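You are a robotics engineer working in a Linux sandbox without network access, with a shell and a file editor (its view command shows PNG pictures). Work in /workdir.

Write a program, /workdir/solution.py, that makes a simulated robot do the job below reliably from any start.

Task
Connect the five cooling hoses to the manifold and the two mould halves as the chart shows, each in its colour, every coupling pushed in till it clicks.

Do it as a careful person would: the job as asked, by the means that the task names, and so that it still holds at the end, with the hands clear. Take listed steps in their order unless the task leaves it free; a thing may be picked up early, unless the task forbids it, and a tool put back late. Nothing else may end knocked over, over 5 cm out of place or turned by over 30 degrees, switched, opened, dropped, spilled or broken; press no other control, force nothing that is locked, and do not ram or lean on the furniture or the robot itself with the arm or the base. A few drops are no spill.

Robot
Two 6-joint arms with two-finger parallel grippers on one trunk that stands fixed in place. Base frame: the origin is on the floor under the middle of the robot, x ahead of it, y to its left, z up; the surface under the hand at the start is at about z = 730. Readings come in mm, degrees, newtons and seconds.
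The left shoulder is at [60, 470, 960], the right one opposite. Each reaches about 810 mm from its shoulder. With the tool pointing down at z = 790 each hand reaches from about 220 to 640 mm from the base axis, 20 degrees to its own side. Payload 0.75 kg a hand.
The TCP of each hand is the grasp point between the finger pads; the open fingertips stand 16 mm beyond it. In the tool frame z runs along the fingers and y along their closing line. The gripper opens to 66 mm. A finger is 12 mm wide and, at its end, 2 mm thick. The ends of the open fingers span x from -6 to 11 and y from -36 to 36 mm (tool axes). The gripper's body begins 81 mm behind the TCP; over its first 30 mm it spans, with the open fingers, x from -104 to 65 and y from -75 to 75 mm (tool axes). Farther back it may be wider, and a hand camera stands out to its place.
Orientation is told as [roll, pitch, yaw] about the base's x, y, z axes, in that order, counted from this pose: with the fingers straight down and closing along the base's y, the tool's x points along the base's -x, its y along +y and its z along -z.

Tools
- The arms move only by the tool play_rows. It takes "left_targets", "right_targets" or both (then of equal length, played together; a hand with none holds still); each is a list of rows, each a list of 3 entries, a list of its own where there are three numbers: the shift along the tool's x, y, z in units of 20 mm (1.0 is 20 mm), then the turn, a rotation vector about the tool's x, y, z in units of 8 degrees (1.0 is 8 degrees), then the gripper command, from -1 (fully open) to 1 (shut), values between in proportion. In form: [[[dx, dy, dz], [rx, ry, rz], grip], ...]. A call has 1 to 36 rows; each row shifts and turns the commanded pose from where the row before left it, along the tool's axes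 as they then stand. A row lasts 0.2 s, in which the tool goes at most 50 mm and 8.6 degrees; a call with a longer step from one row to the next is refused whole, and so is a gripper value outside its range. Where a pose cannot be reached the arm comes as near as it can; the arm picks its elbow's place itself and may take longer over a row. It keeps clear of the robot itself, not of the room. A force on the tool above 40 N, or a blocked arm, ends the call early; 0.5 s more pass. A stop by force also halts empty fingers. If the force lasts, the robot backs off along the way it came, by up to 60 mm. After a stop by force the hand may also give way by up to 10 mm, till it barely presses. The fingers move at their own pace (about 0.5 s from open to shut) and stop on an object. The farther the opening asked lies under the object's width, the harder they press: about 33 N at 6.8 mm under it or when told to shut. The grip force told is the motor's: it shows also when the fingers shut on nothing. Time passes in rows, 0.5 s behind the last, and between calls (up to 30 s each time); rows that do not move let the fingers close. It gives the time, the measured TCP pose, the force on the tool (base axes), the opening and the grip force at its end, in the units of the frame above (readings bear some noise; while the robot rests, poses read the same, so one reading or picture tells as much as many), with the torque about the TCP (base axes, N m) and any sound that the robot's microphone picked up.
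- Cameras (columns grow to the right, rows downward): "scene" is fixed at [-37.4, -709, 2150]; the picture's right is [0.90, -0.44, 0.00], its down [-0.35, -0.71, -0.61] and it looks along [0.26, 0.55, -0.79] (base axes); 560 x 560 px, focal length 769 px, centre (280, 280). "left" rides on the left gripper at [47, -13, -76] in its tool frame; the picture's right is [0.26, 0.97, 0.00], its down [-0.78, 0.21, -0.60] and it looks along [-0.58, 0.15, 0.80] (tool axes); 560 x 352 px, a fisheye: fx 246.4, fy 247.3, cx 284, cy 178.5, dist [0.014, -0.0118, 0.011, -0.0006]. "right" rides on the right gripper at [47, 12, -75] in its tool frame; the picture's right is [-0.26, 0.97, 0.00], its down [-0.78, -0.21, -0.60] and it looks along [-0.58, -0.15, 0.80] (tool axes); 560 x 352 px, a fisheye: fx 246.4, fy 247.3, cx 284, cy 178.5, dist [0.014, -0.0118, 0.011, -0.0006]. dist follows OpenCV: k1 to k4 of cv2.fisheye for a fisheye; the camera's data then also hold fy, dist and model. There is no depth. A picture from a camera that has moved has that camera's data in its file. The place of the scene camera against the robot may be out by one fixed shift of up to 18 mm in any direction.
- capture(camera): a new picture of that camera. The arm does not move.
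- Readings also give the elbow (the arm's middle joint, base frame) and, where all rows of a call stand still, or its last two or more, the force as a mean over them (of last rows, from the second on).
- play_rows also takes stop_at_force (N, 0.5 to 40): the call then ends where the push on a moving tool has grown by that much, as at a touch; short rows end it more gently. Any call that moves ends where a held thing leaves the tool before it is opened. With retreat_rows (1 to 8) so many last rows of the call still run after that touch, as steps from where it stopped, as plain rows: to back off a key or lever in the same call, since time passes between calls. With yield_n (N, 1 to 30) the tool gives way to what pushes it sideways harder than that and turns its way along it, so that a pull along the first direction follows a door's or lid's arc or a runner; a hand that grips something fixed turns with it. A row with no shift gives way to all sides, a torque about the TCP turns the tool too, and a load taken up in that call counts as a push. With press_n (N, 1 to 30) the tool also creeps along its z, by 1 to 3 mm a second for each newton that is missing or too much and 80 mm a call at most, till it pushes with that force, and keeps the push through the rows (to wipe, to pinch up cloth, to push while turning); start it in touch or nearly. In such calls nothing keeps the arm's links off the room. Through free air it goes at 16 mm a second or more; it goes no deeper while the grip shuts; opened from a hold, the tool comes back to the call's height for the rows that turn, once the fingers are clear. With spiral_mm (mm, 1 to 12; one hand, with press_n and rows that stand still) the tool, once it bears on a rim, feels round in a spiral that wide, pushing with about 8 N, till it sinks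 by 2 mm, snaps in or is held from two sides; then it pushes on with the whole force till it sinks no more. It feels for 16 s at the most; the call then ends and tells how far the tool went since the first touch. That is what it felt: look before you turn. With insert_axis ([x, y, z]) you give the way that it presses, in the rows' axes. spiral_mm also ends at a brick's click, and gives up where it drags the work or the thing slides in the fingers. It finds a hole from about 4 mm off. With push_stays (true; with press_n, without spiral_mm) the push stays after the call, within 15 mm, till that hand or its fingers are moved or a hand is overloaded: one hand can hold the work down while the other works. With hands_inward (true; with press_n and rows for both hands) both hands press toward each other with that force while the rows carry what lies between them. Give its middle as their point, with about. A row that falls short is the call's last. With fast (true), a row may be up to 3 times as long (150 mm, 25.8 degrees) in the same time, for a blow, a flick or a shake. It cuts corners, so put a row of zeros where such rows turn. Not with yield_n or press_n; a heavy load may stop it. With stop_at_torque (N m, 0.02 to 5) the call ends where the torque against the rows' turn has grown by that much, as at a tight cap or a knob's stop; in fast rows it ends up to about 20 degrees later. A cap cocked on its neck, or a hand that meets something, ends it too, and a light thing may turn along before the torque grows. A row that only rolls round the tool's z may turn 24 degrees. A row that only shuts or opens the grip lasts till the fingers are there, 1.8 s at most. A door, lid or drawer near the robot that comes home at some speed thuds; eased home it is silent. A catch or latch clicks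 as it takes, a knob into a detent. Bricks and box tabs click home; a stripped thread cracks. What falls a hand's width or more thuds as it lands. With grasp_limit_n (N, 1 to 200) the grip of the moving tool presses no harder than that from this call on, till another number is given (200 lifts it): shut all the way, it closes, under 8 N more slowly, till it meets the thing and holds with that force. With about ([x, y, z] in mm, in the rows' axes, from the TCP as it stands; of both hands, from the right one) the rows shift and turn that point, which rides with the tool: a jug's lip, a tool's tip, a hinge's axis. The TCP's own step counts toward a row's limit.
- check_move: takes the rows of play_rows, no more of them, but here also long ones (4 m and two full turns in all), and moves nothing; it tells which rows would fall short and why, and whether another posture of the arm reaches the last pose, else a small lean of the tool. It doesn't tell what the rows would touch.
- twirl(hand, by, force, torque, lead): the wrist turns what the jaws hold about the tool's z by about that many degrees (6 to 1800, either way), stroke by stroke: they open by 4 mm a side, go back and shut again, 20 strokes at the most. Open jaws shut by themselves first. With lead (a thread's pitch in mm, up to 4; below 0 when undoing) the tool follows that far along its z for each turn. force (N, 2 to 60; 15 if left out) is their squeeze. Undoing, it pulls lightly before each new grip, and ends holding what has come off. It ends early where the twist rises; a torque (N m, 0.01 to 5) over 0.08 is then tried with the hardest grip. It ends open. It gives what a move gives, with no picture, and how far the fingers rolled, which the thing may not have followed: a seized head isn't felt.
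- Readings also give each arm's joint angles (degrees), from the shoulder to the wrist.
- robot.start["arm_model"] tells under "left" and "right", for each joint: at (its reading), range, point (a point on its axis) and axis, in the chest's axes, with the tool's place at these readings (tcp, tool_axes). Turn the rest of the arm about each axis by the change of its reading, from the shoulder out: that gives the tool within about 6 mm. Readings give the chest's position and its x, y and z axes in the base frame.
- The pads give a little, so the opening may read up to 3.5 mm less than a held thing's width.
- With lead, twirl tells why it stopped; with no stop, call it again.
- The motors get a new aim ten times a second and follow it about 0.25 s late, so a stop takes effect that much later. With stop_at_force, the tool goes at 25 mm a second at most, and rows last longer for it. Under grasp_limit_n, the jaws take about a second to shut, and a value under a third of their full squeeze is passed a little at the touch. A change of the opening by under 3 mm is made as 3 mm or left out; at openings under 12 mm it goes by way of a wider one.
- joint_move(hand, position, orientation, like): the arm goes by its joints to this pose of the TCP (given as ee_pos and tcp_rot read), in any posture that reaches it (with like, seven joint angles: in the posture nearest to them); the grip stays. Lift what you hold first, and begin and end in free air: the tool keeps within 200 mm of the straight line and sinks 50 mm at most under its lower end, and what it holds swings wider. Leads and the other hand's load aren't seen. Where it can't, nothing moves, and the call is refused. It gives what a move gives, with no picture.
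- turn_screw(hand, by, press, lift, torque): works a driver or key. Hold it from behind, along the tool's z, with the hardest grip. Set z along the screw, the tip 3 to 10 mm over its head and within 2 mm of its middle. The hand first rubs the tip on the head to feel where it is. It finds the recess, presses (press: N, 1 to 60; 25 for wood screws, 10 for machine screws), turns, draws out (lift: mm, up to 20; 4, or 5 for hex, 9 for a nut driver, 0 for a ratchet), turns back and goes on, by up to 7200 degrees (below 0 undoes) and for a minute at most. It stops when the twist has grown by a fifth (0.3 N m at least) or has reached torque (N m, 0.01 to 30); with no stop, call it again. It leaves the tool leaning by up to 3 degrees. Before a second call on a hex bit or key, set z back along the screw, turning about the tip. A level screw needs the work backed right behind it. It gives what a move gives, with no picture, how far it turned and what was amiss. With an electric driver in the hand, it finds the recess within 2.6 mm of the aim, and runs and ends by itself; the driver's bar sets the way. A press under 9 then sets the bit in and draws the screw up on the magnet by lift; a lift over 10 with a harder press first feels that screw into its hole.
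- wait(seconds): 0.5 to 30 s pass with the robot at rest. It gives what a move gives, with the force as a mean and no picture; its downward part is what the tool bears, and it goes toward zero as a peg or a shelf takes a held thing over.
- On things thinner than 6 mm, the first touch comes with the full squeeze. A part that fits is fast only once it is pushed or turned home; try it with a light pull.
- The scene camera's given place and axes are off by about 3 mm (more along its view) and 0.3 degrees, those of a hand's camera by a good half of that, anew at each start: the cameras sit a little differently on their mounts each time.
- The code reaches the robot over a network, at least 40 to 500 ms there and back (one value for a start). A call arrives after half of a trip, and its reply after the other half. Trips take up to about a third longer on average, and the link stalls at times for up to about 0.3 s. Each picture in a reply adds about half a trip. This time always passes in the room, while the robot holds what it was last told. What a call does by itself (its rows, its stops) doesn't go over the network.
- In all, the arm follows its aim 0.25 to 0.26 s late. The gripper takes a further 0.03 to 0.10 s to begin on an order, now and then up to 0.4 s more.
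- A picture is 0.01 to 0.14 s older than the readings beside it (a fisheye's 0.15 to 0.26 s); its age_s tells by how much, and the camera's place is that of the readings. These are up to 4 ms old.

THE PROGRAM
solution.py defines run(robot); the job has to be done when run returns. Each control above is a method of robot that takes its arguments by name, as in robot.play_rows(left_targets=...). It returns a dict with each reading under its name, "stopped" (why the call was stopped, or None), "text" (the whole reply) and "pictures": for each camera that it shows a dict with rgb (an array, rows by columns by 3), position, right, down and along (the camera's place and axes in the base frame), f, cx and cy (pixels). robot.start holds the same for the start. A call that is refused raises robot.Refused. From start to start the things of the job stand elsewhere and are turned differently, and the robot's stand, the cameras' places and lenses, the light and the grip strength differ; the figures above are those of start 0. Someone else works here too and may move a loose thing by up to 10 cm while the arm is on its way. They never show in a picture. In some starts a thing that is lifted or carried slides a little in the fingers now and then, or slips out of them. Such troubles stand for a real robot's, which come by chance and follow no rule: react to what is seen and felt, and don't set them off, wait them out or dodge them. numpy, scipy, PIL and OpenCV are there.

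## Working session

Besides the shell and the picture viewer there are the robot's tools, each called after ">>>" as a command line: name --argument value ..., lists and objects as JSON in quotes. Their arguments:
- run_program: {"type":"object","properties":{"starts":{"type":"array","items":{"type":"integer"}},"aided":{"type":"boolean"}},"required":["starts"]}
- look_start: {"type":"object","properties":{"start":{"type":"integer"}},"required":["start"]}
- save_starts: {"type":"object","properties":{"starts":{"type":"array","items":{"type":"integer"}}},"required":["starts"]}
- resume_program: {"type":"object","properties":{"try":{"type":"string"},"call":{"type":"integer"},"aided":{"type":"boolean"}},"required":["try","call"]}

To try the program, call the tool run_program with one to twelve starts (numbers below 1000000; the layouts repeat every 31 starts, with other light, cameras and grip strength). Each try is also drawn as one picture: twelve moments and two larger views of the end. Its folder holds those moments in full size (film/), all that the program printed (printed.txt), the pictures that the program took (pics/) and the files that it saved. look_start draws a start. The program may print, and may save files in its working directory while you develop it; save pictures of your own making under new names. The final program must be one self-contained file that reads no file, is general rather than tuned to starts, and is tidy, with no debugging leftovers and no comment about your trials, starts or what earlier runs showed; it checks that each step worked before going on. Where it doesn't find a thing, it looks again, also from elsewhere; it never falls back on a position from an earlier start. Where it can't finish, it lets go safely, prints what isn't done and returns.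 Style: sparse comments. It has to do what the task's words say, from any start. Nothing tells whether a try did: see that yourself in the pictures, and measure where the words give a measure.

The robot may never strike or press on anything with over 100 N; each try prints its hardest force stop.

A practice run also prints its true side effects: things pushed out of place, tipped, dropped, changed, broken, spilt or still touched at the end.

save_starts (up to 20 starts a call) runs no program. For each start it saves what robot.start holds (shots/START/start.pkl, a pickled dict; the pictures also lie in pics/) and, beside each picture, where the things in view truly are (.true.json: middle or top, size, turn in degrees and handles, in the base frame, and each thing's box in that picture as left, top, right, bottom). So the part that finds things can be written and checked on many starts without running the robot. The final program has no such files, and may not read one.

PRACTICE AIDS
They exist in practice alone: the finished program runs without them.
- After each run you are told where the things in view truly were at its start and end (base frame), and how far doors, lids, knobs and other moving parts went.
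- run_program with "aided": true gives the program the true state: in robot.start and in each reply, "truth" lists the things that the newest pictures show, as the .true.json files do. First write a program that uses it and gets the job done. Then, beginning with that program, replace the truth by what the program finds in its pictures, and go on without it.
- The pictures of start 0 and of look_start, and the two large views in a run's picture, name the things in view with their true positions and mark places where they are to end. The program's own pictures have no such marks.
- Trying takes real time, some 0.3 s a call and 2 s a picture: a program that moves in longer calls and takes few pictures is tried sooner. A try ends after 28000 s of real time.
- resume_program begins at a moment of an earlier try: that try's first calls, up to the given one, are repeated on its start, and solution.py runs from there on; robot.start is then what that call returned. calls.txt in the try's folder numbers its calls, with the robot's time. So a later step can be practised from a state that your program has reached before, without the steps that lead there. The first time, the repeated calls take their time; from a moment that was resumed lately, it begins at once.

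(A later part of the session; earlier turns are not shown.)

>>> run_program --starts '[63,64,65,66,70,71,72,73,74,75,76,77]' --aided true

```text
start 63: the program ran to its end; ended at 994 s after 585 calls; force stops 0; side effects: none; picture: runs/036_start63/film.png
truly, at the start (base frame, mm): blue hose middle [290.0, 245.0, 734.0]; blue hose coupling middle [299.0, 479.0, 738.0], turned 178.0 degrees; blue hose coupling middle [284.0, 11.0, 738.0], turned -2.0 degrees; blue hose middle [341.0, 71.0, 734.0]; blue hose coupling middle [330.0, 305.0, 738.0], turned -177.0 degrees; blue hose coupling middle [355.0, -162.0, 738.0], turned 3.0 degrees; red hose middle [350.0, 243.0, 735.0]; red hose coupling middle [344.0, 477.0, 738.0], turned -178.0 degrees; red hose coupling middle [358.0, 9.0, 738.0], turned 2.0 degrees; red hose middle [398.0, 151.0, 735.0]; red hose coupling middle [403.0, 385.0, 738.0], turned 179.0 degrees; red hose coupling middle [395.0, -83.0, 738.0], turned -1.0 degrees; yellow hose middle [462.0, 105.0, 735.0]; yellow hose coupling middle [450.0, 253.0, 738.0], turned 5.0 degrees; yellow hose coupling middle [475.0, -44.0, 738.0], turned -174.0 degrees; green riser block middle [320.0, -295.0, 755.0], turned -90.0 degrees
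truly, at the end (base frame, mm): blue hose middle [379.0, 139.0, 759.0]; blue hose coupling middle [497.0, 232.0, 775.0], turned 90.0 degrees; blue hose coupling middle [497.0, 55.0, 775.0], turned 94.0 degrees; blue hose middle [378.0, 345.0, 753.0]; blue hose coupling middle [497.0, 422.0, 775.0], turned 88.0 degrees; blue hose coupling middle [497.0, 276.0, 774.0], turned 102.0 degrees; red hose middle [380.0, 280.0, 756.0]; red hose coupling middle [497.0, 378.0, 775.0], turned 90.0 degrees; red hose coupling middle [497.0, 188.0, 774.0], turned -102.0 degrees; red hose middle [384.0, 31.0, 757.0]; red hose coupling middle [497.0, 144.0, 775.0], turned -86.0 degrees; red hose coupling middle [497.0, -77.0, 775.0], turned -95.0 degrees; yellow hose middle [415.0, -10.0, 769.0]; yellow hose coupling middle [497.0, 12.0, 775.0], turned 84.0 degrees; yellow hose coupling middle [497.0, -34.0, 775.0], turned 92.0 degrees; green riser block middle [320.0, -295.0, 755.0], turned -90.0 degrees

start 64: the program ran to its end; ended at 1037 s after 628 calls; force stops 0; side effects: none; picture: runs/036_start64/film.png
truly, at the start (base frame, mm): blue hose middle [277.0, 318.0, 734.0]; blue hose coupling middle [330.0, 545.0, 738.0], turned 168.0 degrees; blue hose coupling middle [229.0, 89.0, 738.0], turned -9.0 degrees; blue hose middle [287.0, 177.0, 736.0]; blue hose coupling middle [266.0, 410.0, 738.0], turned -167.0 degrees; blue hose coupling middle [291.0, -57.0, 738.0], turned -3.0 degrees; red hose middle [338.0, 241.0, 735.0]; red hose coupling middle [369.0, 473.0, 738.0], turned 174.0 degrees; red hose coupling middle [309.0, 9.0, 738.0], turned -7.0 degrees; red hose middle [373.0, 144.0, 736.0]; red hose coupling middle [342.0, 376.0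, 738.0], turned -156.0 degrees; red hose coupling middle [402.0, -88.0, 738.0], turned 7.0 degrees; yellow hose middle [376.0, 58.0, 740.0]; yellow hose coupling middle [419.0, 200.0, 738.0], turned 163.0 degrees; yellow hose coupling middle [348.0, -88.0, 738.0], turned -11.0 degrees; green riser block middle [270.0, -295.0, 755.0], turned -90.0 degrees
truly, at the end (base frame, mm): blue hose middle [327.0, 345.0, 757.0]; blue hose coupling middle [447.0, 422.0, 775.0], turned -91.0 degrees; blue hose coupling middle [447.0, 276.0, 774.0], turned -99.0 degrees; blue hose middle [329.0, 139.0, 759.0]; blue hose coupling middle [447.0, 232.0, 775.0], turned -85.0 degrees; blue hose coupling middle [447.0, 55.0, 775.0], turned 91.0 degrees; red hose middle [333.0, 289.0, 751.0]; red hose coupling middle [447.0, 378.0, 774.0], turned 80.0 degrees; red hose coupling middle [447.0, 188.0, 775.0], turned 94.0 degrees; red hose middle [333.0, 37.0, 767.0]; red hose coupling middle [447.0, 144.0, 775.0], turned 89.0 degrees; red hose coupling middle [447.0, -77.0, 775.0], turned 88.0 degrees; yellow hose middle [365.0, -8.0, 769.0]; yellow hose coupling middle [447.0, 11.0, 775.0], turned 88.0 degrees; yellow hose coupling middle [447.0, -34.0, 775.0], turned 92.0 degrees; green riser block middle [270.0, -295.0, 755.0], turned -90.0 degrees
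Setback: it is not where it was

start 65: the program did not end by itself; ended at 707 s after 414 calls; force stops 0; side effects: none; picture: runs/036_start65/film.png
truly, at the start (base frame, mm): blue hose middle [303.0, 173.0, 734.0]; blue hose coupling middle [307.0, 407.0, 738.0], turned 179.0 degrees; blue hose coupling middle [301.0, -61.0, 738.0], turned -1.0 degrees; blue hose middle [321.0, 102.0, 734.0]; blue hose coupling middle [329.0, 336.0, 738.0], turned 178.0 degrees; blue hose coupling middle [316.0, -132.0, 738.0], turned -1.0 degrees; red hose middle [345.0, 168.0, 735.0]; red hose coupling middle [345.0, 402.0, 738.0], turned -180.0 degrees; red hose coupling middle [349.0, -66.0, 738.0], turned 1.0 degrees; red hose middle [440.0, 215.0, 735.0]; red hose coupling middle [486.0, 445.0, 738.0], turned 169.0 degrees; red hose coupling middle [396.0, -15.0, 738.0], turned -11.0 degrees; yellow hose middle [462.0, 40.0, 735.0]; yellow hose coupling middle [476.0, 189.0, 738.0], turned -6.0 degrees; yellow hose coupling middle [447.0, -108.0, 738.0], turned 175.0 degrees; green riser block middle [320.0, -345.0, 755.0], turned -90.0 degrees
truly, at the end (base frame, mm): blue hose middle [300.0, 173.0, 735.0]; blue hose coupling middle [306.0, 407.0, 738.0], turned 178.0 degrees; blue hose coupling middle [300.0, -61.0, 738.0], turned 0.0 degrees; blue hose middle [346.0, 131.0, 756.0]; blue hose coupling middle [319.0, 348.0, 738.0], turned -10.0 degrees; blue hose coupling middle [497.0, 5.0, 775.0], turned -87.0 degrees; red hose middle [395.0, 13.0, 766.0]; red hose coupling middle [497.0, 95.0, 775.0], turned -91.0 degrees; red hose coupling middle [497.0, -126.0, 775.0], turned 87.0 degrees; red hose middle [385.0, 214.0, 755.0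]; red hose coupling middle [496.0, 328.0, 775.0], turned -86.0 degrees; red hose coupling middle [496.0, 137.0, 775.0], turned 89.0 degrees; yellow hose middle [414.0, -60.0, 765.0]; yellow hose coupling middle [497.0, -39.0, 774.0], turned -89.0 degrees; yellow hose coupling middle [497.0, -84.0, 775.0], turned -90.0 degrees; green riser block middle [410.0, -345.0, 755.0], turned -90.0 degrees

start 66: the program ran to its end; ended at 1096 s after 597 calls; force stops 0; side effects: none; picture: runs/036_start66/film.png
truly, at the start (base frame, mm): blue hose middle [290.0, 259.0, 734.0]; blue hose coupling middle [285.0, 493.0, 738.0], turned -178.0 degrees; blue hose coupling middle [298.0, 25.0, 738.0], turned 2.0 degrees; blue hose middle [336.0, 84.0, 734.0]; blue hose coupling middle [338.0, 318.0, 738.0], turned 179.0 degrees; blue hose coupling middle [340.0, -150.0, 738.0], turned 0.0 degrees; red hose middle [351.0, 202.0, 735.0]; red hose coupling middle [349.0, 436.0, 738.0], turned -180.0 degrees; red hose coupling middle [353.0, -32.0, 738.0], turned 0.0 degrees; red hose middle [422.0, 172.0, 735.0]; red hose coupling middle [412.0, 406.0, 738.0], turned -177.0 degrees; red hose coupling middle [436.0, -61.0, 738.0], turned 3.0 degrees; yellow hose middle [456.0, 179.0, 735.0]; yellow hose coupling middle [464.0, 328.0, 738.0], turned -3.0 degrees; yellow hose coupling middle [447.0, 30.0, 738.0], turned 177.0 degrees; green riser block middle [320.0, -295.0, 755.0], turned -90.0 degrees
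truly, at the end (base frame, mm): blue hose middle [377.0, 345.0, 757.0]; blue hose coupling middle [497.0, 422.0, 775.0], turned 89.0 degrees; blue hose coupling middle [497.0, 276.0, 775.0], turned 90.0 degrees; blue hose middle [378.0, 147.0, 771.0]; blue hose coupling middle [497.0, 232.0, 775.0], turned 94.0 degrees; blue hose coupling middle [497.0, 55.0, 775.0], turned 95.0 degrees; red hose middle [386.0, 260.0, 756.0]; red hose coupling middle [497.0, 378.0, 775.0], turned 86.0 degrees; red hose coupling middle [497.0, 187.0, 775.0], turned -89.0 degrees; red hose middle [393.0, 60.0, 768.0]; red hose coupling middle [497.0, 145.0, 774.0], turned -90.0 degrees; red hose coupling middle [497.0, -76.0, 775.0], turned -89.0 degrees; yellow hose middle [415.0, -10.0, 765.0]; yellow hose coupling middle [497.0, 12.0, 775.0], turned -82.0 degrees; yellow hose coupling middle [497.0, -34.0, 775.0], turned 92.0 degrees; green riser block middle [320.0, -295.0, 755.0], turned -90.0 degrees

start 70: the program did not end by itself; ended at 139 s after 86 calls; force stops 0; side effects: none; picture: runs/036_start70/film.png
truly, at the start (base frame, mm): blue hose middle [281.0, 206.0, 734.0]; blue hose coupling middle [283.0, 440.0, 738.0], turned 180.0 degrees; blue hose coupling middle [282.0, -28.0, 738.0], turned 0.0 degrees; blue hose middle [359.0, -2.0, 734.0]; blue hose coupling middle [387.0, 231.0, 738.0], turned 172.0 degrees; blue hose coupling middle [341.0, -235.0, 738.0], turned -3.0 degrees; red hose middle [344.0, 124.0, 737.0]; red hose coupling middle [331.0, 357.0, 738.0], turned -179.0 degrees; red hose coupling middle [396.0, -102.0, 738.0], turned 10.0 degrees; red hose middle [407.0, 132.0, 735.0]; red hose coupling middle [393.0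, 366.0, 738.0], turned -176.0 degrees; red hose coupling middle [425.0, -101.0, 738.0], turned 4.0 degrees; yellow hose middle [478.0, 225.0, 735.0]; yellow hose coupling middle [477.0, 374.0, 738.0], turned 0.0 degrees; yellow hose coupling middle [479.0, 76.0, 738.0], turned -179.0 degrees; green riser block middle [320.0, -345.0, 755.0], turned -90.0 degrees
truly, at the end (base frame, mm): blue hose middle [281.0, 206.0, 734.0]; blue hose coupling middle [283.0, 440.0, 738.0], turned 180.0 degrees; blue hose coupling middle [282.0, -28.0, 738.0], turned 0.0 degrees; blue hose middle [357.0, -2.0, 735.0]; blue hose coupling middle [381.0, 231.0, 738.0], turned 170.0 degrees; blue hose coupling middle [340.0, -235.0, 738.0], turned -4.0 degrees; red hose middle [344.0, 124.0, 737.0]; red hose coupling middle [331.0, 357.0, 738.0], turned -179.0 degrees; red hose coupling middle [396.0, -102.0, 739.0], turned 11.0 degrees; red hose middle [403.0, 126.0, 735.0]; red hose coupling middle [385.0, 360.0, 738.0], turned -178.0 degrees; red hose coupling middle [423.0, -107.0, 738.0], turned 3.0 degrees; yellow hose middle [395.0, -14.0, 755.0]; yellow hose coupling middle [379.0, 122.0, 738.0], turned 172.0 degrees; yellow hose coupling middle [497.0, -83.0, 775.0], turned 90.0 degrees; green riser block middle [410.0, -345.0, 755.0], turned -90.0 degrees

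start 71: the program did not end by itself; ended at 292 s after 184 calls; force stops 0; side effects: none; picture: runs/036_start71/film.png
truly, at the start (base frame, mm): blue hose middle [288.0, 224.0, 734.0]; blue hose coupling middle [296.0, 458.0, 738.0], turned 179.0 degrees; blue hose coupling middle [284.0, -10.0, 738.0], turned -1.0 degrees; blue hose middle [316.0, 151.0, 734.0]; blue hose coupling middle [354.0, 380.0, 738.0], turned 164.0 degrees; blue hose coupling middle [323.0, -82.0, 738.0], turned 6.0 degrees; red hose middle [351.0, 292.0, 740.0]; red hose coupling middle [324.0, 524.0, 738.0], turned 4.0 degrees; red hose coupling middle [393.0, 62.0, 738.0], turned -161.0 degrees; red hose middle [406.0, 105.0, 735.0]; red hose coupling middle [389.0, 339.0, 738.0], turned -176.0 degrees; red hose coupling middle [425.0, -128.0, 738.0], turned 5.0 degrees; yellow hose middle [461.0, 121.0, 735.0]; yellow hose coupling middle [476.0, 269.0, 738.0], turned -6.0 degrees; yellow hose coupling middle [447.0, -28.0, 738.0], turned 175.0 degrees; green riser block middle [320.0, -295.0, 755.0], turned -90.0 degrees
truly, at the end (base frame, mm): blue hose middle [288.0, 224.0, 734.0]; blue hose coupling middle [296.0, 458.0, 738.0], turned 179.0 degrees; blue hose coupling middle [284.0, -10.0, 738.0], turned -1.0 degrees; blue hose middle [316.0, 151.0, 734.0]; blue hose coupling middle [351.0, 381.0, 738.0], turned 12.0 degrees; blue hose coupling middle [321.0, -82.0, 738.0], turned 7.0 degrees; red hose middle [350.0, 292.0, 739.0]; red hose coupling middle [330.0, 524.0, 738.0], turned 1.0 degrees; red hose coupling middle [398.0, 64.0, 738.0], turned -161.0 degrees; red hose middle [374.0, 69.0, 749.0]; red hose coupling middle [375.0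, 292.0, 739.0], turned -24.0 degrees; red hose coupling middle [497.0, -77.0, 775.0], turned -106.0 degrees; yellow hose middle [415.0, -10.0, 771.0]; yellow hose coupling middle [497.0, 12.0, 775.0], turned -89.0 degrees; yellow hose coupling middle [497.0, -33.0, 775.0], turned 90.0 degrees; green riser block middle [410.0, -295.0, 755.0], turned -90.0 degrees

start 72: the program did not end by itself; ended at 133 s after 73 calls; force stops 0; side effects: none; picture: runs/036_start72/film.png
truly, at the start (base frame, mm): blue hose middle [330.0, 156.0, 734.0]; blue hose coupling middle [340.0, 390.0, 738.0], turned 178.0 degrees; blue hose coupling middle [324.0, -78.0, 738.0], turned -2.0 degrees; blue hose middle [395.0, 93.0, 739.0]; blue hose coupling middle [469.0, 311.0, 742.0], turned 163.0 degrees; blue hose coupling middle [384.0, -136.0, 738.0], turned 8.0 degrees; red hose middle [393.0, 236.0, 735.0]; red hose coupling middle [357.0, 467.0, 738.0], turned -174.0 degrees; red hose coupling middle [428.0, 5.0, 738.0], turned 5.0 degrees; red hose middle [469.0, 54.0, 735.0]; red hose coupling middle [447.0, 287.0, 738.0], turned -174.0 degrees; red hose coupling middle [499.0, -178.0, 738.0], turned 8.0 degrees; yellow hose middle [484.0, 202.0, 735.0]; yellow hose coupling middle [490.0, 351.0, 738.0], turned 180.0 degrees; yellow hose coupling middle [480.0, 53.0, 738.0], turned -2.0 degrees; green riser block middle [370.0, -345.0, 755.0], turned -90.0 degrees
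truly, at the end (base frame, mm): blue hose middle [330.0, 156.0, 735.0]; blue hose coupling middle [338.0, 390.0, 738.0], turned 178.0 degrees; blue hose coupling middle [322.0, -78.0, 738.0], turned -2.0 degrees; blue hose middle [397.0, 242.0, 745.0]; blue hose coupling middle [547.0, 372.0, 775.0], turned 90.0 degrees; blue hose coupling middle [367.0, 25.0, 738.0], turned 6.0 degrees; red hose middle [393.0, 236.0, 735.0]; red hose coupling middle [357.0, 467.0, 738.0], turned -173.0 degrees; red hose coupling middle [428.0, 5.0, 738.0], turned 5.0 degrees; red hose middle [467.0, 54.0, 735.0]; red hose coupling middle [439.0, 286.0, 738.0], turned 7.0 degrees; red hose coupling middle [491.0, -179.0, 738.0], turned -174.0 degrees; yellow hose middle [483.0, 202.0, 735.0]; yellow hose coupling middle [489.0, 351.0, 738.0], turned 178.0 degrees; yellow hose coupling middle [478.0, 53.0, 738.0], turned -2.0 degrees; green riser block middle [460.0, -345.0, 755.0], turned -90.0 degrees

start 73: the program ran to its end; ended at 938 s after 592 calls; force stops 0; side effects: none; picture: runs/036_start73/film.png
truly, at the start (base frame, mm): blue hose middle [236.0, 220.0, 734.0]; blue hose coupling middle [246.0, 454.0, 738.0], turned 178.0 degrees; blue hose coupling middle [228.0, -14.0, 738.0], turned -2.0 degrees; blue hose middle [275.0, 142.0, 734.0]; blue hose coupling middle [264.0, 376.0, 738.0], turned -177.0 degrees; blue hose coupling middle [289.0, -91.0, 738.0], turned 3.0 degrees; red hose middle [339.0, 167.0, 735.0]; red hose coupling middle [309.0, 397.0, 738.0], turned -179.0 degrees; red hose coupling middle [419.0, -50.0, 738.0], turned 28.0 degrees; red hose middle [374.0, 162.0, 737.0]; red hose coupling middle [416.0, 392.0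, 738.0], turned 172.0 degrees; red hose coupling middle [340.0, -69.0, 738.0], turned -7.0 degrees; yellow hose middle [395.0, 219.0, 739.0]; yellow hose coupling middle [356.0, 363.0, 738.0], turned -162.0 degrees; yellow hose coupling middle [445.0, 78.0, 738.0], turned 18.0 degrees; green riser block middle [270.0, -295.0, 755.0], turned -90.0 degrees
truly, at the end (base frame, mm): blue hose middle [328.0, 140.0, 761.0]; blue hose coupling middle [447.0, 232.0, 775.0], turned -91.0 degrees; blue hose coupling middle [447.0, 55.0, 775.0], turned -90.0 degrees; blue hose middle [327.0, 347.0, 756.0]; blue hose coupling middle [447.0, 422.0, 775.0], turned 88.0 degrees; blue hose coupling middle [447.0, 276.0, 775.0], turned -106.0 degrees; red hose middle [334.0, 34.0, 761.0]; red hose coupling middle [447.0, 144.0, 775.0], turned 90.0 degrees; red hose coupling middle [447.0, -77.0, 775.0], turned 89.0 degrees; red hose middle [332.0, 282.0, 755.0]; red hose coupling middle [447.0, 378.0, 775.0], turned 90.0 degrees; red hose coupling middle [447.0, 188.0, 775.0], turned 90.0 degrees; yellow hose middle [365.0, -8.0, 771.0]; yellow hose coupling middle [447.0, 12.0, 775.0], turned 87.0 degrees; yellow hose coupling middle [447.0, -34.0, 775.0], turned 92.0 degrees; green riser block middle [270.0, -295.0, 755.0], turned -90.0 degrees

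start 74: the program ran to its end; ended at 1273 s after 636 calls; force stops 0; side effects: none; picture: runs/036_start74/film.png
truly, at the start (base frame, mm): blue hose middle [286.0, 180.0, 734.0]; blue hose coupling middle [300.0, 413.0, 738.0], turned 177.0 degrees; blue hose coupling middle [275.0, -54.0, 738.0], turned -3.0 degrees; blue hose middle [337.0, 67.0, 734.0]; blue hose coupling middle [317.0, 300.0, 738.0], turned -175.0 degrees; blue hose coupling middle [360.0, -166.0, 738.0], turned 5.0 degrees; red hose middle [405.0, 235.0, 735.0]; red hose coupling middle [434.0, 467.0, 738.0], turned 174.0 degrees; red hose coupling middle [374.0, 3.0, 738.0], turned -8.0 degrees; red hose middle [415.0, -5.0, 736.0]; red hose coupling middle [357.0, 221.0, 738.0], turned -145.0 degrees; red hose coupling middle [452.0, -236.0, 738.0], turned 6.0 degrees; yellow hose middle [451.0, 160.0, 735.0]; yellow hose coupling middle [449.0, 309.0, 738.0], turned 0.0 degrees; yellow hose coupling middle [452.0, 11.0, 738.0], turned -179.0 degrees; green riser block middle [320.0, -345.0, 755.0], turned -90.0 degrees
truly, at the end (base frame, mm): blue hose middle [378.0, 90.0, 769.0]; blue hose coupling middle [497.0, 182.0, 775.0], turned 91.0 degrees; blue hose coupling middle [497.0, 5.0, 775.0], turned 88.0 degrees; blue hose middle [378.0, 296.0, 754.0]; blue hose coupling middle [497.0, 372.0, 775.0], turned 89.0 degrees; blue hose coupling middle [497.0, 226.0, 775.0], turned -93.0 degrees; red hose middle [384.0, 213.0, 760.0]; red hose coupling middle [497.0, 328.0, 775.0], turned -90.0 degrees; red hose coupling middle [497.0, 137.0, 776.0], turned -77.0 degrees; red hose middle [395.0, 12.0, 770.0]; red hose coupling middle [497.0, 95.0,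 774.0], turned -93.0 degrees; red hose coupling middle [497.0, -127.0, 775.0], turned -91.0 degrees; yellow hose middle [414.0, -63.0, 766.0]; yellow hose coupling middle [497.0, -39.0, 775.0], turned 88.0 degrees; yellow hose coupling middle [497.0, -83.0, 775.0], turned 91.0 degrees; green riser block middle [320.0, -345.0, 755.0], turned -90.0 degrees
Setback: the fingers came down on something

start 75: the program ran to its end; ended at 885 s after 517 calls; force stops 0; side effects: none; picture: runs/036_start75/film.png
truly, at the start (base frame, mm): blue hose middle [233.0, 139.0, 734.0]; blue hose coupling middle [239.0, 373.0, 738.0], turned 179.0 degrees; blue hose coupling middle [230.0, -95.0, 738.0], turned -1.0 degrees; blue hose middle [290.0, 103.0, 734.0]; blue hose coupling middle [288.0, 337.0, 738.0], turned -179.0 degrees; blue hose coupling middle [294.0, -131.0, 738.0], turned 1.0 degrees; red hose middle [412.0, 243.0, 737.0]; red hose coupling middle [418.0, 476.0, 738.0], turned 174.0 degrees; red hose coupling middle [446.0, 13.0, 738.0], turned 9.0 degrees; red hose middle [420.0, 65.0, 735.0]; red hose coupling middle [426.0, 298.0, 738.0], turned -176.0 degrees; red hose coupling middle [390.0, -167.0, 738.0], turned -8.0 degrees; yellow hose middle [368.0, 238.0, 735.0]; yellow hose coupling middle [348.0, 385.0, 738.0], turned -168.0 degrees; yellow hose coupling middle [384.0, 89.0, 738.0], turned 5.0 degrees; green riser block middle [270.0, -295.0, 755.0], turned -90.0 degrees
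truly, at the end (base frame, mm): blue hose middle [327.0, 346.0, 761.0]; blue hose coupling middle [447.0, 422.0, 775.0], turned 89.0 degrees; blue hose coupling middle [447.0, 276.0, 775.0], turned -89.0 degrees; blue hose middle [328.0, 144.0, 764.0]; blue hose coupling middle [447.0, 232.0, 775.0], turned 87.0 degrees; blue hose coupling middle [447.0, 55.0, 775.0], turned -96.0 degrees; red hose middle [344.0, 247.0, 761.0]; red hose coupling middle [447.0, 377.0, 775.0], turned 92.0 degrees; red hose coupling middle [447.0, 187.0, 774.0], turned 95.0 degrees; red hose middle [338.0, 48.0, 753.0]; red hose coupling middle [447.0, 144.0, 775.0], turned -92.0 degrees; red hose coupling middle [447.0, -77.0, 774.0], turned -94.0 degrees; yellow hose middle [365.0, -10.0, 771.0]; yellow hose coupling middle [447.0, 12.0, 775.0], turned 79.0 degrees; yellow hose coupling middle [447.0, -34.0, 775.0], turned 90.0 degrees; green riser block middle [270.0, -295.0, 755.0], turned -90.0 degrees

start 76: the program ran to its end; ended at 1128 s after 628 calls; force stops 0; side effects: none; picture: runs/036_start76/film.png
truly, at the start (base frame, mm): blue hose middle [329.0, 235.0, 734.0]; blue hose coupling middle [372.0, 465.0, 738.0], turned 172.0 degrees; blue hose coupling middle [293.0, 5.0, 738.0], turned -1.0 degrees; blue hose middle [318.0, 57.0, 736.0]; blue hose coupling middle [324.0, 291.0, 738.0], turned -162.0 degrees; blue hose coupling middle [302.0, -176.0, 738.0], turned -4.0 degrees; red hose middle [374.0, 171.0, 735.0]; red hose coupling middle [405.0, 403.0, 738.0], turned -11.0 degrees; red hose coupling middle [353.0, -62.0, 738.0], turned 176.0 degrees; red hose middle [445.0, -2.0, 735.0]; red hose coupling middle [439.0, 230.0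, 738.0], turned -7.0 degrees; red hose coupling middle [498.0, -228.0, 738.0], turned -160.0 degrees; yellow hose middle [368.0, 100.0, 742.0]; yellow hose coupling middle [487.0, 189.0, 738.0], turned -50.0 degrees; yellow hose coupling middle [236.0, 33.0, 736.0], turned 116.0 degrees; green riser block middle [320.0, -345.0, 755.0], turned -90.0 degrees
truly, at the end (base frame, mm): blue hose middle [377.0, 295.0, 756.0]; blue hose coupling middle [497.0, 372.0, 775.0], turned 86.0 degrees; blue hose coupling middle [497.0, 226.0, 775.0], turned -88.0 degrees; blue hose middle [378.0, 91.0, 769.0]; blue hose coupling middle [497.0, 182.0, 775.0], turned 90.0 degrees; blue hose coupling middle [497.0, 5.0, 775.0], turned 89.0 degrees; red hose middle [386.0, 212.0, 756.0]; red hose coupling middle [497.0, 328.0, 775.0], turned 81.0 degrees; red hose coupling middle [497.0, 137.0, 775.0], turned -84.0 degrees; red hose middle [394.0, 11.0, 767.0]; red hose coupling middle [497.0, 95.0, 775.0], turned -86.0 degrees; red hose coupling middle [497.0, -126.0, 775.0], turned 88.0 degrees; yellow hose middle [414.0, -58.0, 768.0]; yellow hose coupling middle [497.0, -38.0, 775.0], turned -92.0 degrees; yellow hose coupling middle [497.0, -84.0, 775.0], turned -88.0 degrees; green riser block middle [320.0, -345.0, 755.0], turned -90.0 degrees
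Setback: the coupling did not click

start 77: the program ran to its end; ended at 991 s after 606 calls; force stops 0; side effects: none; picture: runs/036_start77/film.png
truly, at the start (base frame, mm): blue hose middle [301.0, 210.0, 734.0]; blue hose coupling middle [314.0, 444.0, 738.0], turned 177.0 degrees; blue hose coupling middle [291.0, -24.0, 738.0], turned -3.0 degrees; blue hose middle [367.0, 5.0, 734.0]; blue hose coupling middle [340.0, 237.0, 738.0], turned -175.0 degrees; blue hose coupling middle [398.0, -227.0, 738.0], turned 7.0 degrees; red hose middle [450.0, 269.0, 782.0]; red hose coupling middle [342.0, 467.0, 738.0], turned -153.0 degrees; red hose coupling middle [587.0, 91.0, 820.0], turned 40.0 degrees; red hose middle [446.0, 147.0, 735.0]; red hose coupling middle [446.0, 381.0, 738.0], turned -180.0 degrees; red hose coupling middle [449.0, -87.0, 738.0], turned 1.0 degrees; yellow hose middle [425.0, 154.0, 735.0]; yellow hose coupling middle [427.0, 303.0, 738.0], turned 179.0 degrees; yellow hose coupling middle [422.0, 5.0, 738.0], turned -1.0 degrees; green riser block middle [320.0, -345.0, 755.0], turned -90.0 degrees
truly, at the end (base frame, mm): blue hose middle [377.0, 295.0, 759.0]; blue hose coupling middle [497.0, 372.0, 775.0], turned 89.0 degrees; blue hose coupling middle [497.0, 226.0, 775.0], turned 89.0 degrees; blue hose middle [380.0, 90.0, 753.0]; blue hose coupling middle [497.0, 182.0, 775.0], turned 78.0 degrees; blue hose coupling middle [497.0, 4.0, 775.0], turned -89.0 degrees; red hose middle [383.0, -13.0, 762.0]; red hose coupling middle [497.0, 94.0, 775.0], turned 91.0 degrees; red hose coupling middle [497.0, -127.0, 774.0], turned 86.0 degrees; red hose middle [380.0, 229.0, 757.0]; red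 hose coupling middle [497.0, 328.0, 775.0], turned 86.0 degrees; red hose coupling middle [497.0, 138.0, 775.0], turned 95.0 degrees; yellow hose middle [415.0, -58.0, 771.0]; yellow hose coupling middle [497.0, -39.0, 775.0], turned 88.0 degrees; yellow hose coupling middle [497.0, -84.0, 775.0], turned 92.0 degrees; green riser block middle [320.0, -345.0, 755.0], turned -90.0 degrees
```

```bash
cd /workdir; for s in 65 70 71 72; do echo "== $s"; ls -la runs/036_start$s | head -20; cat runs/036_start$s/printed.txt | tail -5; tail -3 runs/036_start$s/calls.txt; tail -4 runs/036_start$s/out.txt | cut -c1-200; done; free -m; dmesg 2>/dev/null | tail -5; ls -la /tmp | head -30; df -h /tmp /workdir
```

```text
== 65
total 42524
drwxr-xr-x  4 agent agent     4096 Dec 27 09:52 .
drwxr-xr-x 89 agent agent     4096 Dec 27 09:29 ..
-rw-r--r--  1 agent agent     8713 Jan  1  1970 calls.txt
drwxr-xr-x  2 agent agent     4096 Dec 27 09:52 film
-rw-r--r--  1 agent agent  1109299 Jan  1  1970 film.png
-rw-r--r--  1 agent agent 40945559 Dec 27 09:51 log.pkl
-rw-r--r--  1 agent agent    17132 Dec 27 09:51 out.txt
drwxr-xr-x  2 agent agent    12288 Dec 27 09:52 pics
-rw-r--r--  1 agent agent        0 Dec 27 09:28 printed.txt
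-rw-r--r--  1 agent agent    93227 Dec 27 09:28 solution.py
-rw-r--r--  1 agent agent   149107 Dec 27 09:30 top01.png
-rw-r--r--  1 agent agent   148169 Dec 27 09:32 top02.png
-rw-r--r--  1 agent agent   156022 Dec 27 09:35 top03.png
-rw-r--r--  1 agent agent   163418 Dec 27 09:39 top04.png
-rw-r--r--  1 agent agent   167751 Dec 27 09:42 top05.png
-rw-r--r--  1 agent agent   175036 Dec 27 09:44 top06.png
-rw-r--r--  1 agent agent   172202 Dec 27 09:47 top07.png
-rw-r--r--  1 agent agent   179362 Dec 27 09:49 top08.png
412 706.6 s play_rows
413 706.7 s capture
414 707.0 s capture
397 push 17 [ 8.7  0.7 -0.3] [-21.5  -9.7   5.1]
398 push 20 [10.4  1.1 -1.3] [-20.1  -4.7   1.9]
399    ** None snap
399 push 23 [13.9  0.7 -0.6] [-13.5   4.9  -5.1]
== 70
total 1476
drwxr-xr-x  4 agent agent    4096 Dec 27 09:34 .
drwxr-xr-x 89 agent agent    4096 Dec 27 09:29 ..
-rw-r--r--  1 agent agent    1672 Jan  1  1970 calls.txt
drwxr-xr-x  2 agent agent    4096 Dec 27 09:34 film
-rw-r--r--  1 agent agent 1238364 Jan  1  1970 film.png
-rw-r--r--  1 agent agent    2547 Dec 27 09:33 out.txt
drwxr-xr-x  2 agent agent    4096 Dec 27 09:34 pics
-rw-r--r--  1 agent agent       0 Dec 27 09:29 printed.txt
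-rw-r--r--  1 agent agent   93227 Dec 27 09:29 solution.py
-rw-r--r--  1 agent agent  147804 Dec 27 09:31 top01.png
84 138.8 s play_rows
85 138.9 s capture
86 139.3 s capture
69 push 17 [-3.2 -2.4  0.3] [-21.3  10.8   1.2]
70 push 21 [-2.1 -2.  -0.4] [-18.7   1.   -0.9]
71    ** None snap
71 push 25 [ 1.8  1.1 -1. ] [-12.2  -6.4  -3.2]
== 71
total 15732
drwxr-xr-x  4 agent agent     4096 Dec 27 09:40 .
drwxr-xr-x 89 agent agent     4096 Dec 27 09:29 ..
-rw-r--r--  1 agent agent     3754 Jan  1  1970 calls.txt
drwxr-xr-x  2 agent agent     4096 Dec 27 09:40 film
-rw-r--r--  1 agent agent  1271440 Jan  1  1970 film.png
-rw-r--r--  1 agent agent 14229733 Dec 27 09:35 log.pkl
-rw-r--r--  1 agent agent     6858 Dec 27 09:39 out.txt
drwxr-xr-x  2 agent agent     4096 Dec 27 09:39 pics
-rw-r--r--  1 agent agent        0 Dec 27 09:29 printed.txt
-rw-r--r--  1 agent agent    93227 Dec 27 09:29 solution.py
-rw-r--r--  1 agent agent   153071 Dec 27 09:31 top01.png
-rw-r--r--  1 agent agent   155672 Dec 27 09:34 top02.png
-rw-r--r--  1 agent agent   163395 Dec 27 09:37 top03.png
182 291.8 s play_rows
183 291.9 s capture
184 292.2 s capture
167 push 14 [ 7.9  0.2 -0.5] [-15.6  -2.8   1.7]
168 push 17 [ 8.7  0.6 -1.1] [-22.4  -6.9   2.7]
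169    ** None snap
169 push 20 [13.4 -0.1  0.4] [-19.7  -3.2  -1.3]
== 72
total 1452
drwxr-xr-x  4 agent agent    4096 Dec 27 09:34 .
drwxr-xr-x 89 agent agent    4096 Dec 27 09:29 ..
-rw-r--r--  1 agent agent    1406 Jan  1  1970 calls.txt
drwxr-xr-x  2 agent agent    4096 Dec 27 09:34 film
-rw-r--r--  1 agent agent 1211506 Jan  1  1970 film.png
-rw-r--r--  1 agent agent    2209 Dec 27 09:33 out.txt
drwxr-xr-x  2 agent agent    4096 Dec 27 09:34 pics
-rw-r--r--  1 agent agent       0 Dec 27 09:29 printed.txt
-rw-r--r--  1 agent agent   93227 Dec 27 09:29 solution.py
-rw-r--r--  1 agent agent  154512 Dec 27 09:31 top01.png
71 131.7 s play_rows
72 132.0 s capture
73 132.7 s capture
56 push 10 [8.7 0.9 0.5] [-12.5   0.    1.4]
57 push 14 [10.6 -0.3  0.1] [-23.8   1.4   4.7]
58    ** None snap
58 push 17 [14.8 -0.3 -0.3] [-18.6   0.   -0.4]
               total        used        free      shared  buff/cache   available
Mem:            3984         377        3390          13         459        3607
Swap:              0           0           0
total 367480
drwxrwxrwt  4 root  root       4096 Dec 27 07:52 .
drwxr-xr-x 22 root  root       4096 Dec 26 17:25 ..
-rw-r--r--  1 agent agent   1282960 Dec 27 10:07 .kept.list
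-rw-r--r--  1 agent agent        40 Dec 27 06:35 a.txt
-rw-r--r--  1 agent agent    379634 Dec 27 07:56 att.pkl
-rw-r--r--  1 agent agent        40 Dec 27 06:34 b.txt
drwx------  4 agent agent      4096 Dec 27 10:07 bash_jobs.1000
drwx--x--x  2 root  root       4096 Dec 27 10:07 bash_tool_98ff2022-1820-4f69-8526-ea461cd32eb0
-rw-r--r--  1 agent agent       893 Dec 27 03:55 c1.py
-rw-r--r--  1 agent agent       891 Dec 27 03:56 c2.py
-rw-r--r--  1 agent agent       256 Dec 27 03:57 c3.py
-rw-r--r--  1 agent agent       891 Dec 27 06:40 e1.py
-rw-r--r--  1 agent agent       366 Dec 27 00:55 e2.py
-rw-r--r--  1 agent agent     18314 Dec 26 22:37 e3.py
-rw-r--r--  1 agent agent      7084 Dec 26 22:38 e4.py
-rw-r--r--  1 agent agent     14506 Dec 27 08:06 exp.py
-rw-r--r--  1 agent agent     33555 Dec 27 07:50 h.txt
-rw-r--r--  1 agent agent  95709046 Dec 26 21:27 held.pkl
-rw-r--r--  1 agent agent  44106837 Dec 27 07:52 held2.pkl
-rw-r--r--  1 agent agent 234633324 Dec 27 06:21 hv.pkl
-rw-r--r--  1 agent agent       515 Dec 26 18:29 o0
-rw-r--r--  1 agent agent       515 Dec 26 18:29 o1
-rw-r--r--  1 agent agent       429 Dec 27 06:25 t20.py
-rw-r--r--  1 agent agent       706 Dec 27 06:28 t21.py
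-rw-r--r--  1 agent agent     23049 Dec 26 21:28 t6.txt
-rw-r--r--  1 agent agent      1203 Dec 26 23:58 z_e6.py
Filesystem      Size  Used Avail Use% Mounted on
/dev/vda        252G   11G   71G  13% /
/dev/vda        252G   11G   71G  13% /
```

```bash
cd /workdir && ls && wc -l src/*.py && cat mk.sh && free -m && nproc
```

```text
__pycache__
dev.py
e1.py
e6.sh
ed.py
ev.sh
lay.py
mk.sh
mkres.py
mont.py
old
pics
res.py
runs
sh.sh
shot.py
shots
solution.py
src
st.py
st10.py
st11.py
st12.py
st13.py
st14.py
st15.py
st2.py
st3.py
st4.py
st5.py
st6.py
st7.py
st8.py
st9.py
start0
t1.py
t10.py
t11.py
t12.py
t13.py
t14.py
t15.py
t16.py
t17.py
t18.py
t19.py
t2.py
t22.py
t23.py
t24.py
t25.py
t26.py
t3.py
t4.py
t5.py
t6.py
t7.py
t8.py
t9.py
tops.py
v
   206 src/a_geo.py
   119 src/b_view.py
   127 src/c_cal.py
   153 src/d_arm.py
   342 src/e_see.py
   404 src/f_plan.py
   290 src/g_act.py
   159 src/h_job.py
    63 src/y_log.py
     6 src/z_4.py
    27 src/z_c1.py
    34 src/z_e1.py
    23 src/z_e2.py
    31 src/z_e3.py
    36 src/z_e4.py
    26 src/z_e5.py
    12 src/z_h.py
    16 src/z_r2.py
     6 src/z_run.py
    15 src/z_t1.py
    25 src/z_t2.py
  2120 total
cd /workdir; cat src/[a-w]_*.py src/y_log.py $1 > solution.py; python3 -m py_compile solution.py
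               total        used        free      shared  buff/cache   available
Mem:            3984         372        3405          13         449        3612
Swap:              0           0           0
2
```

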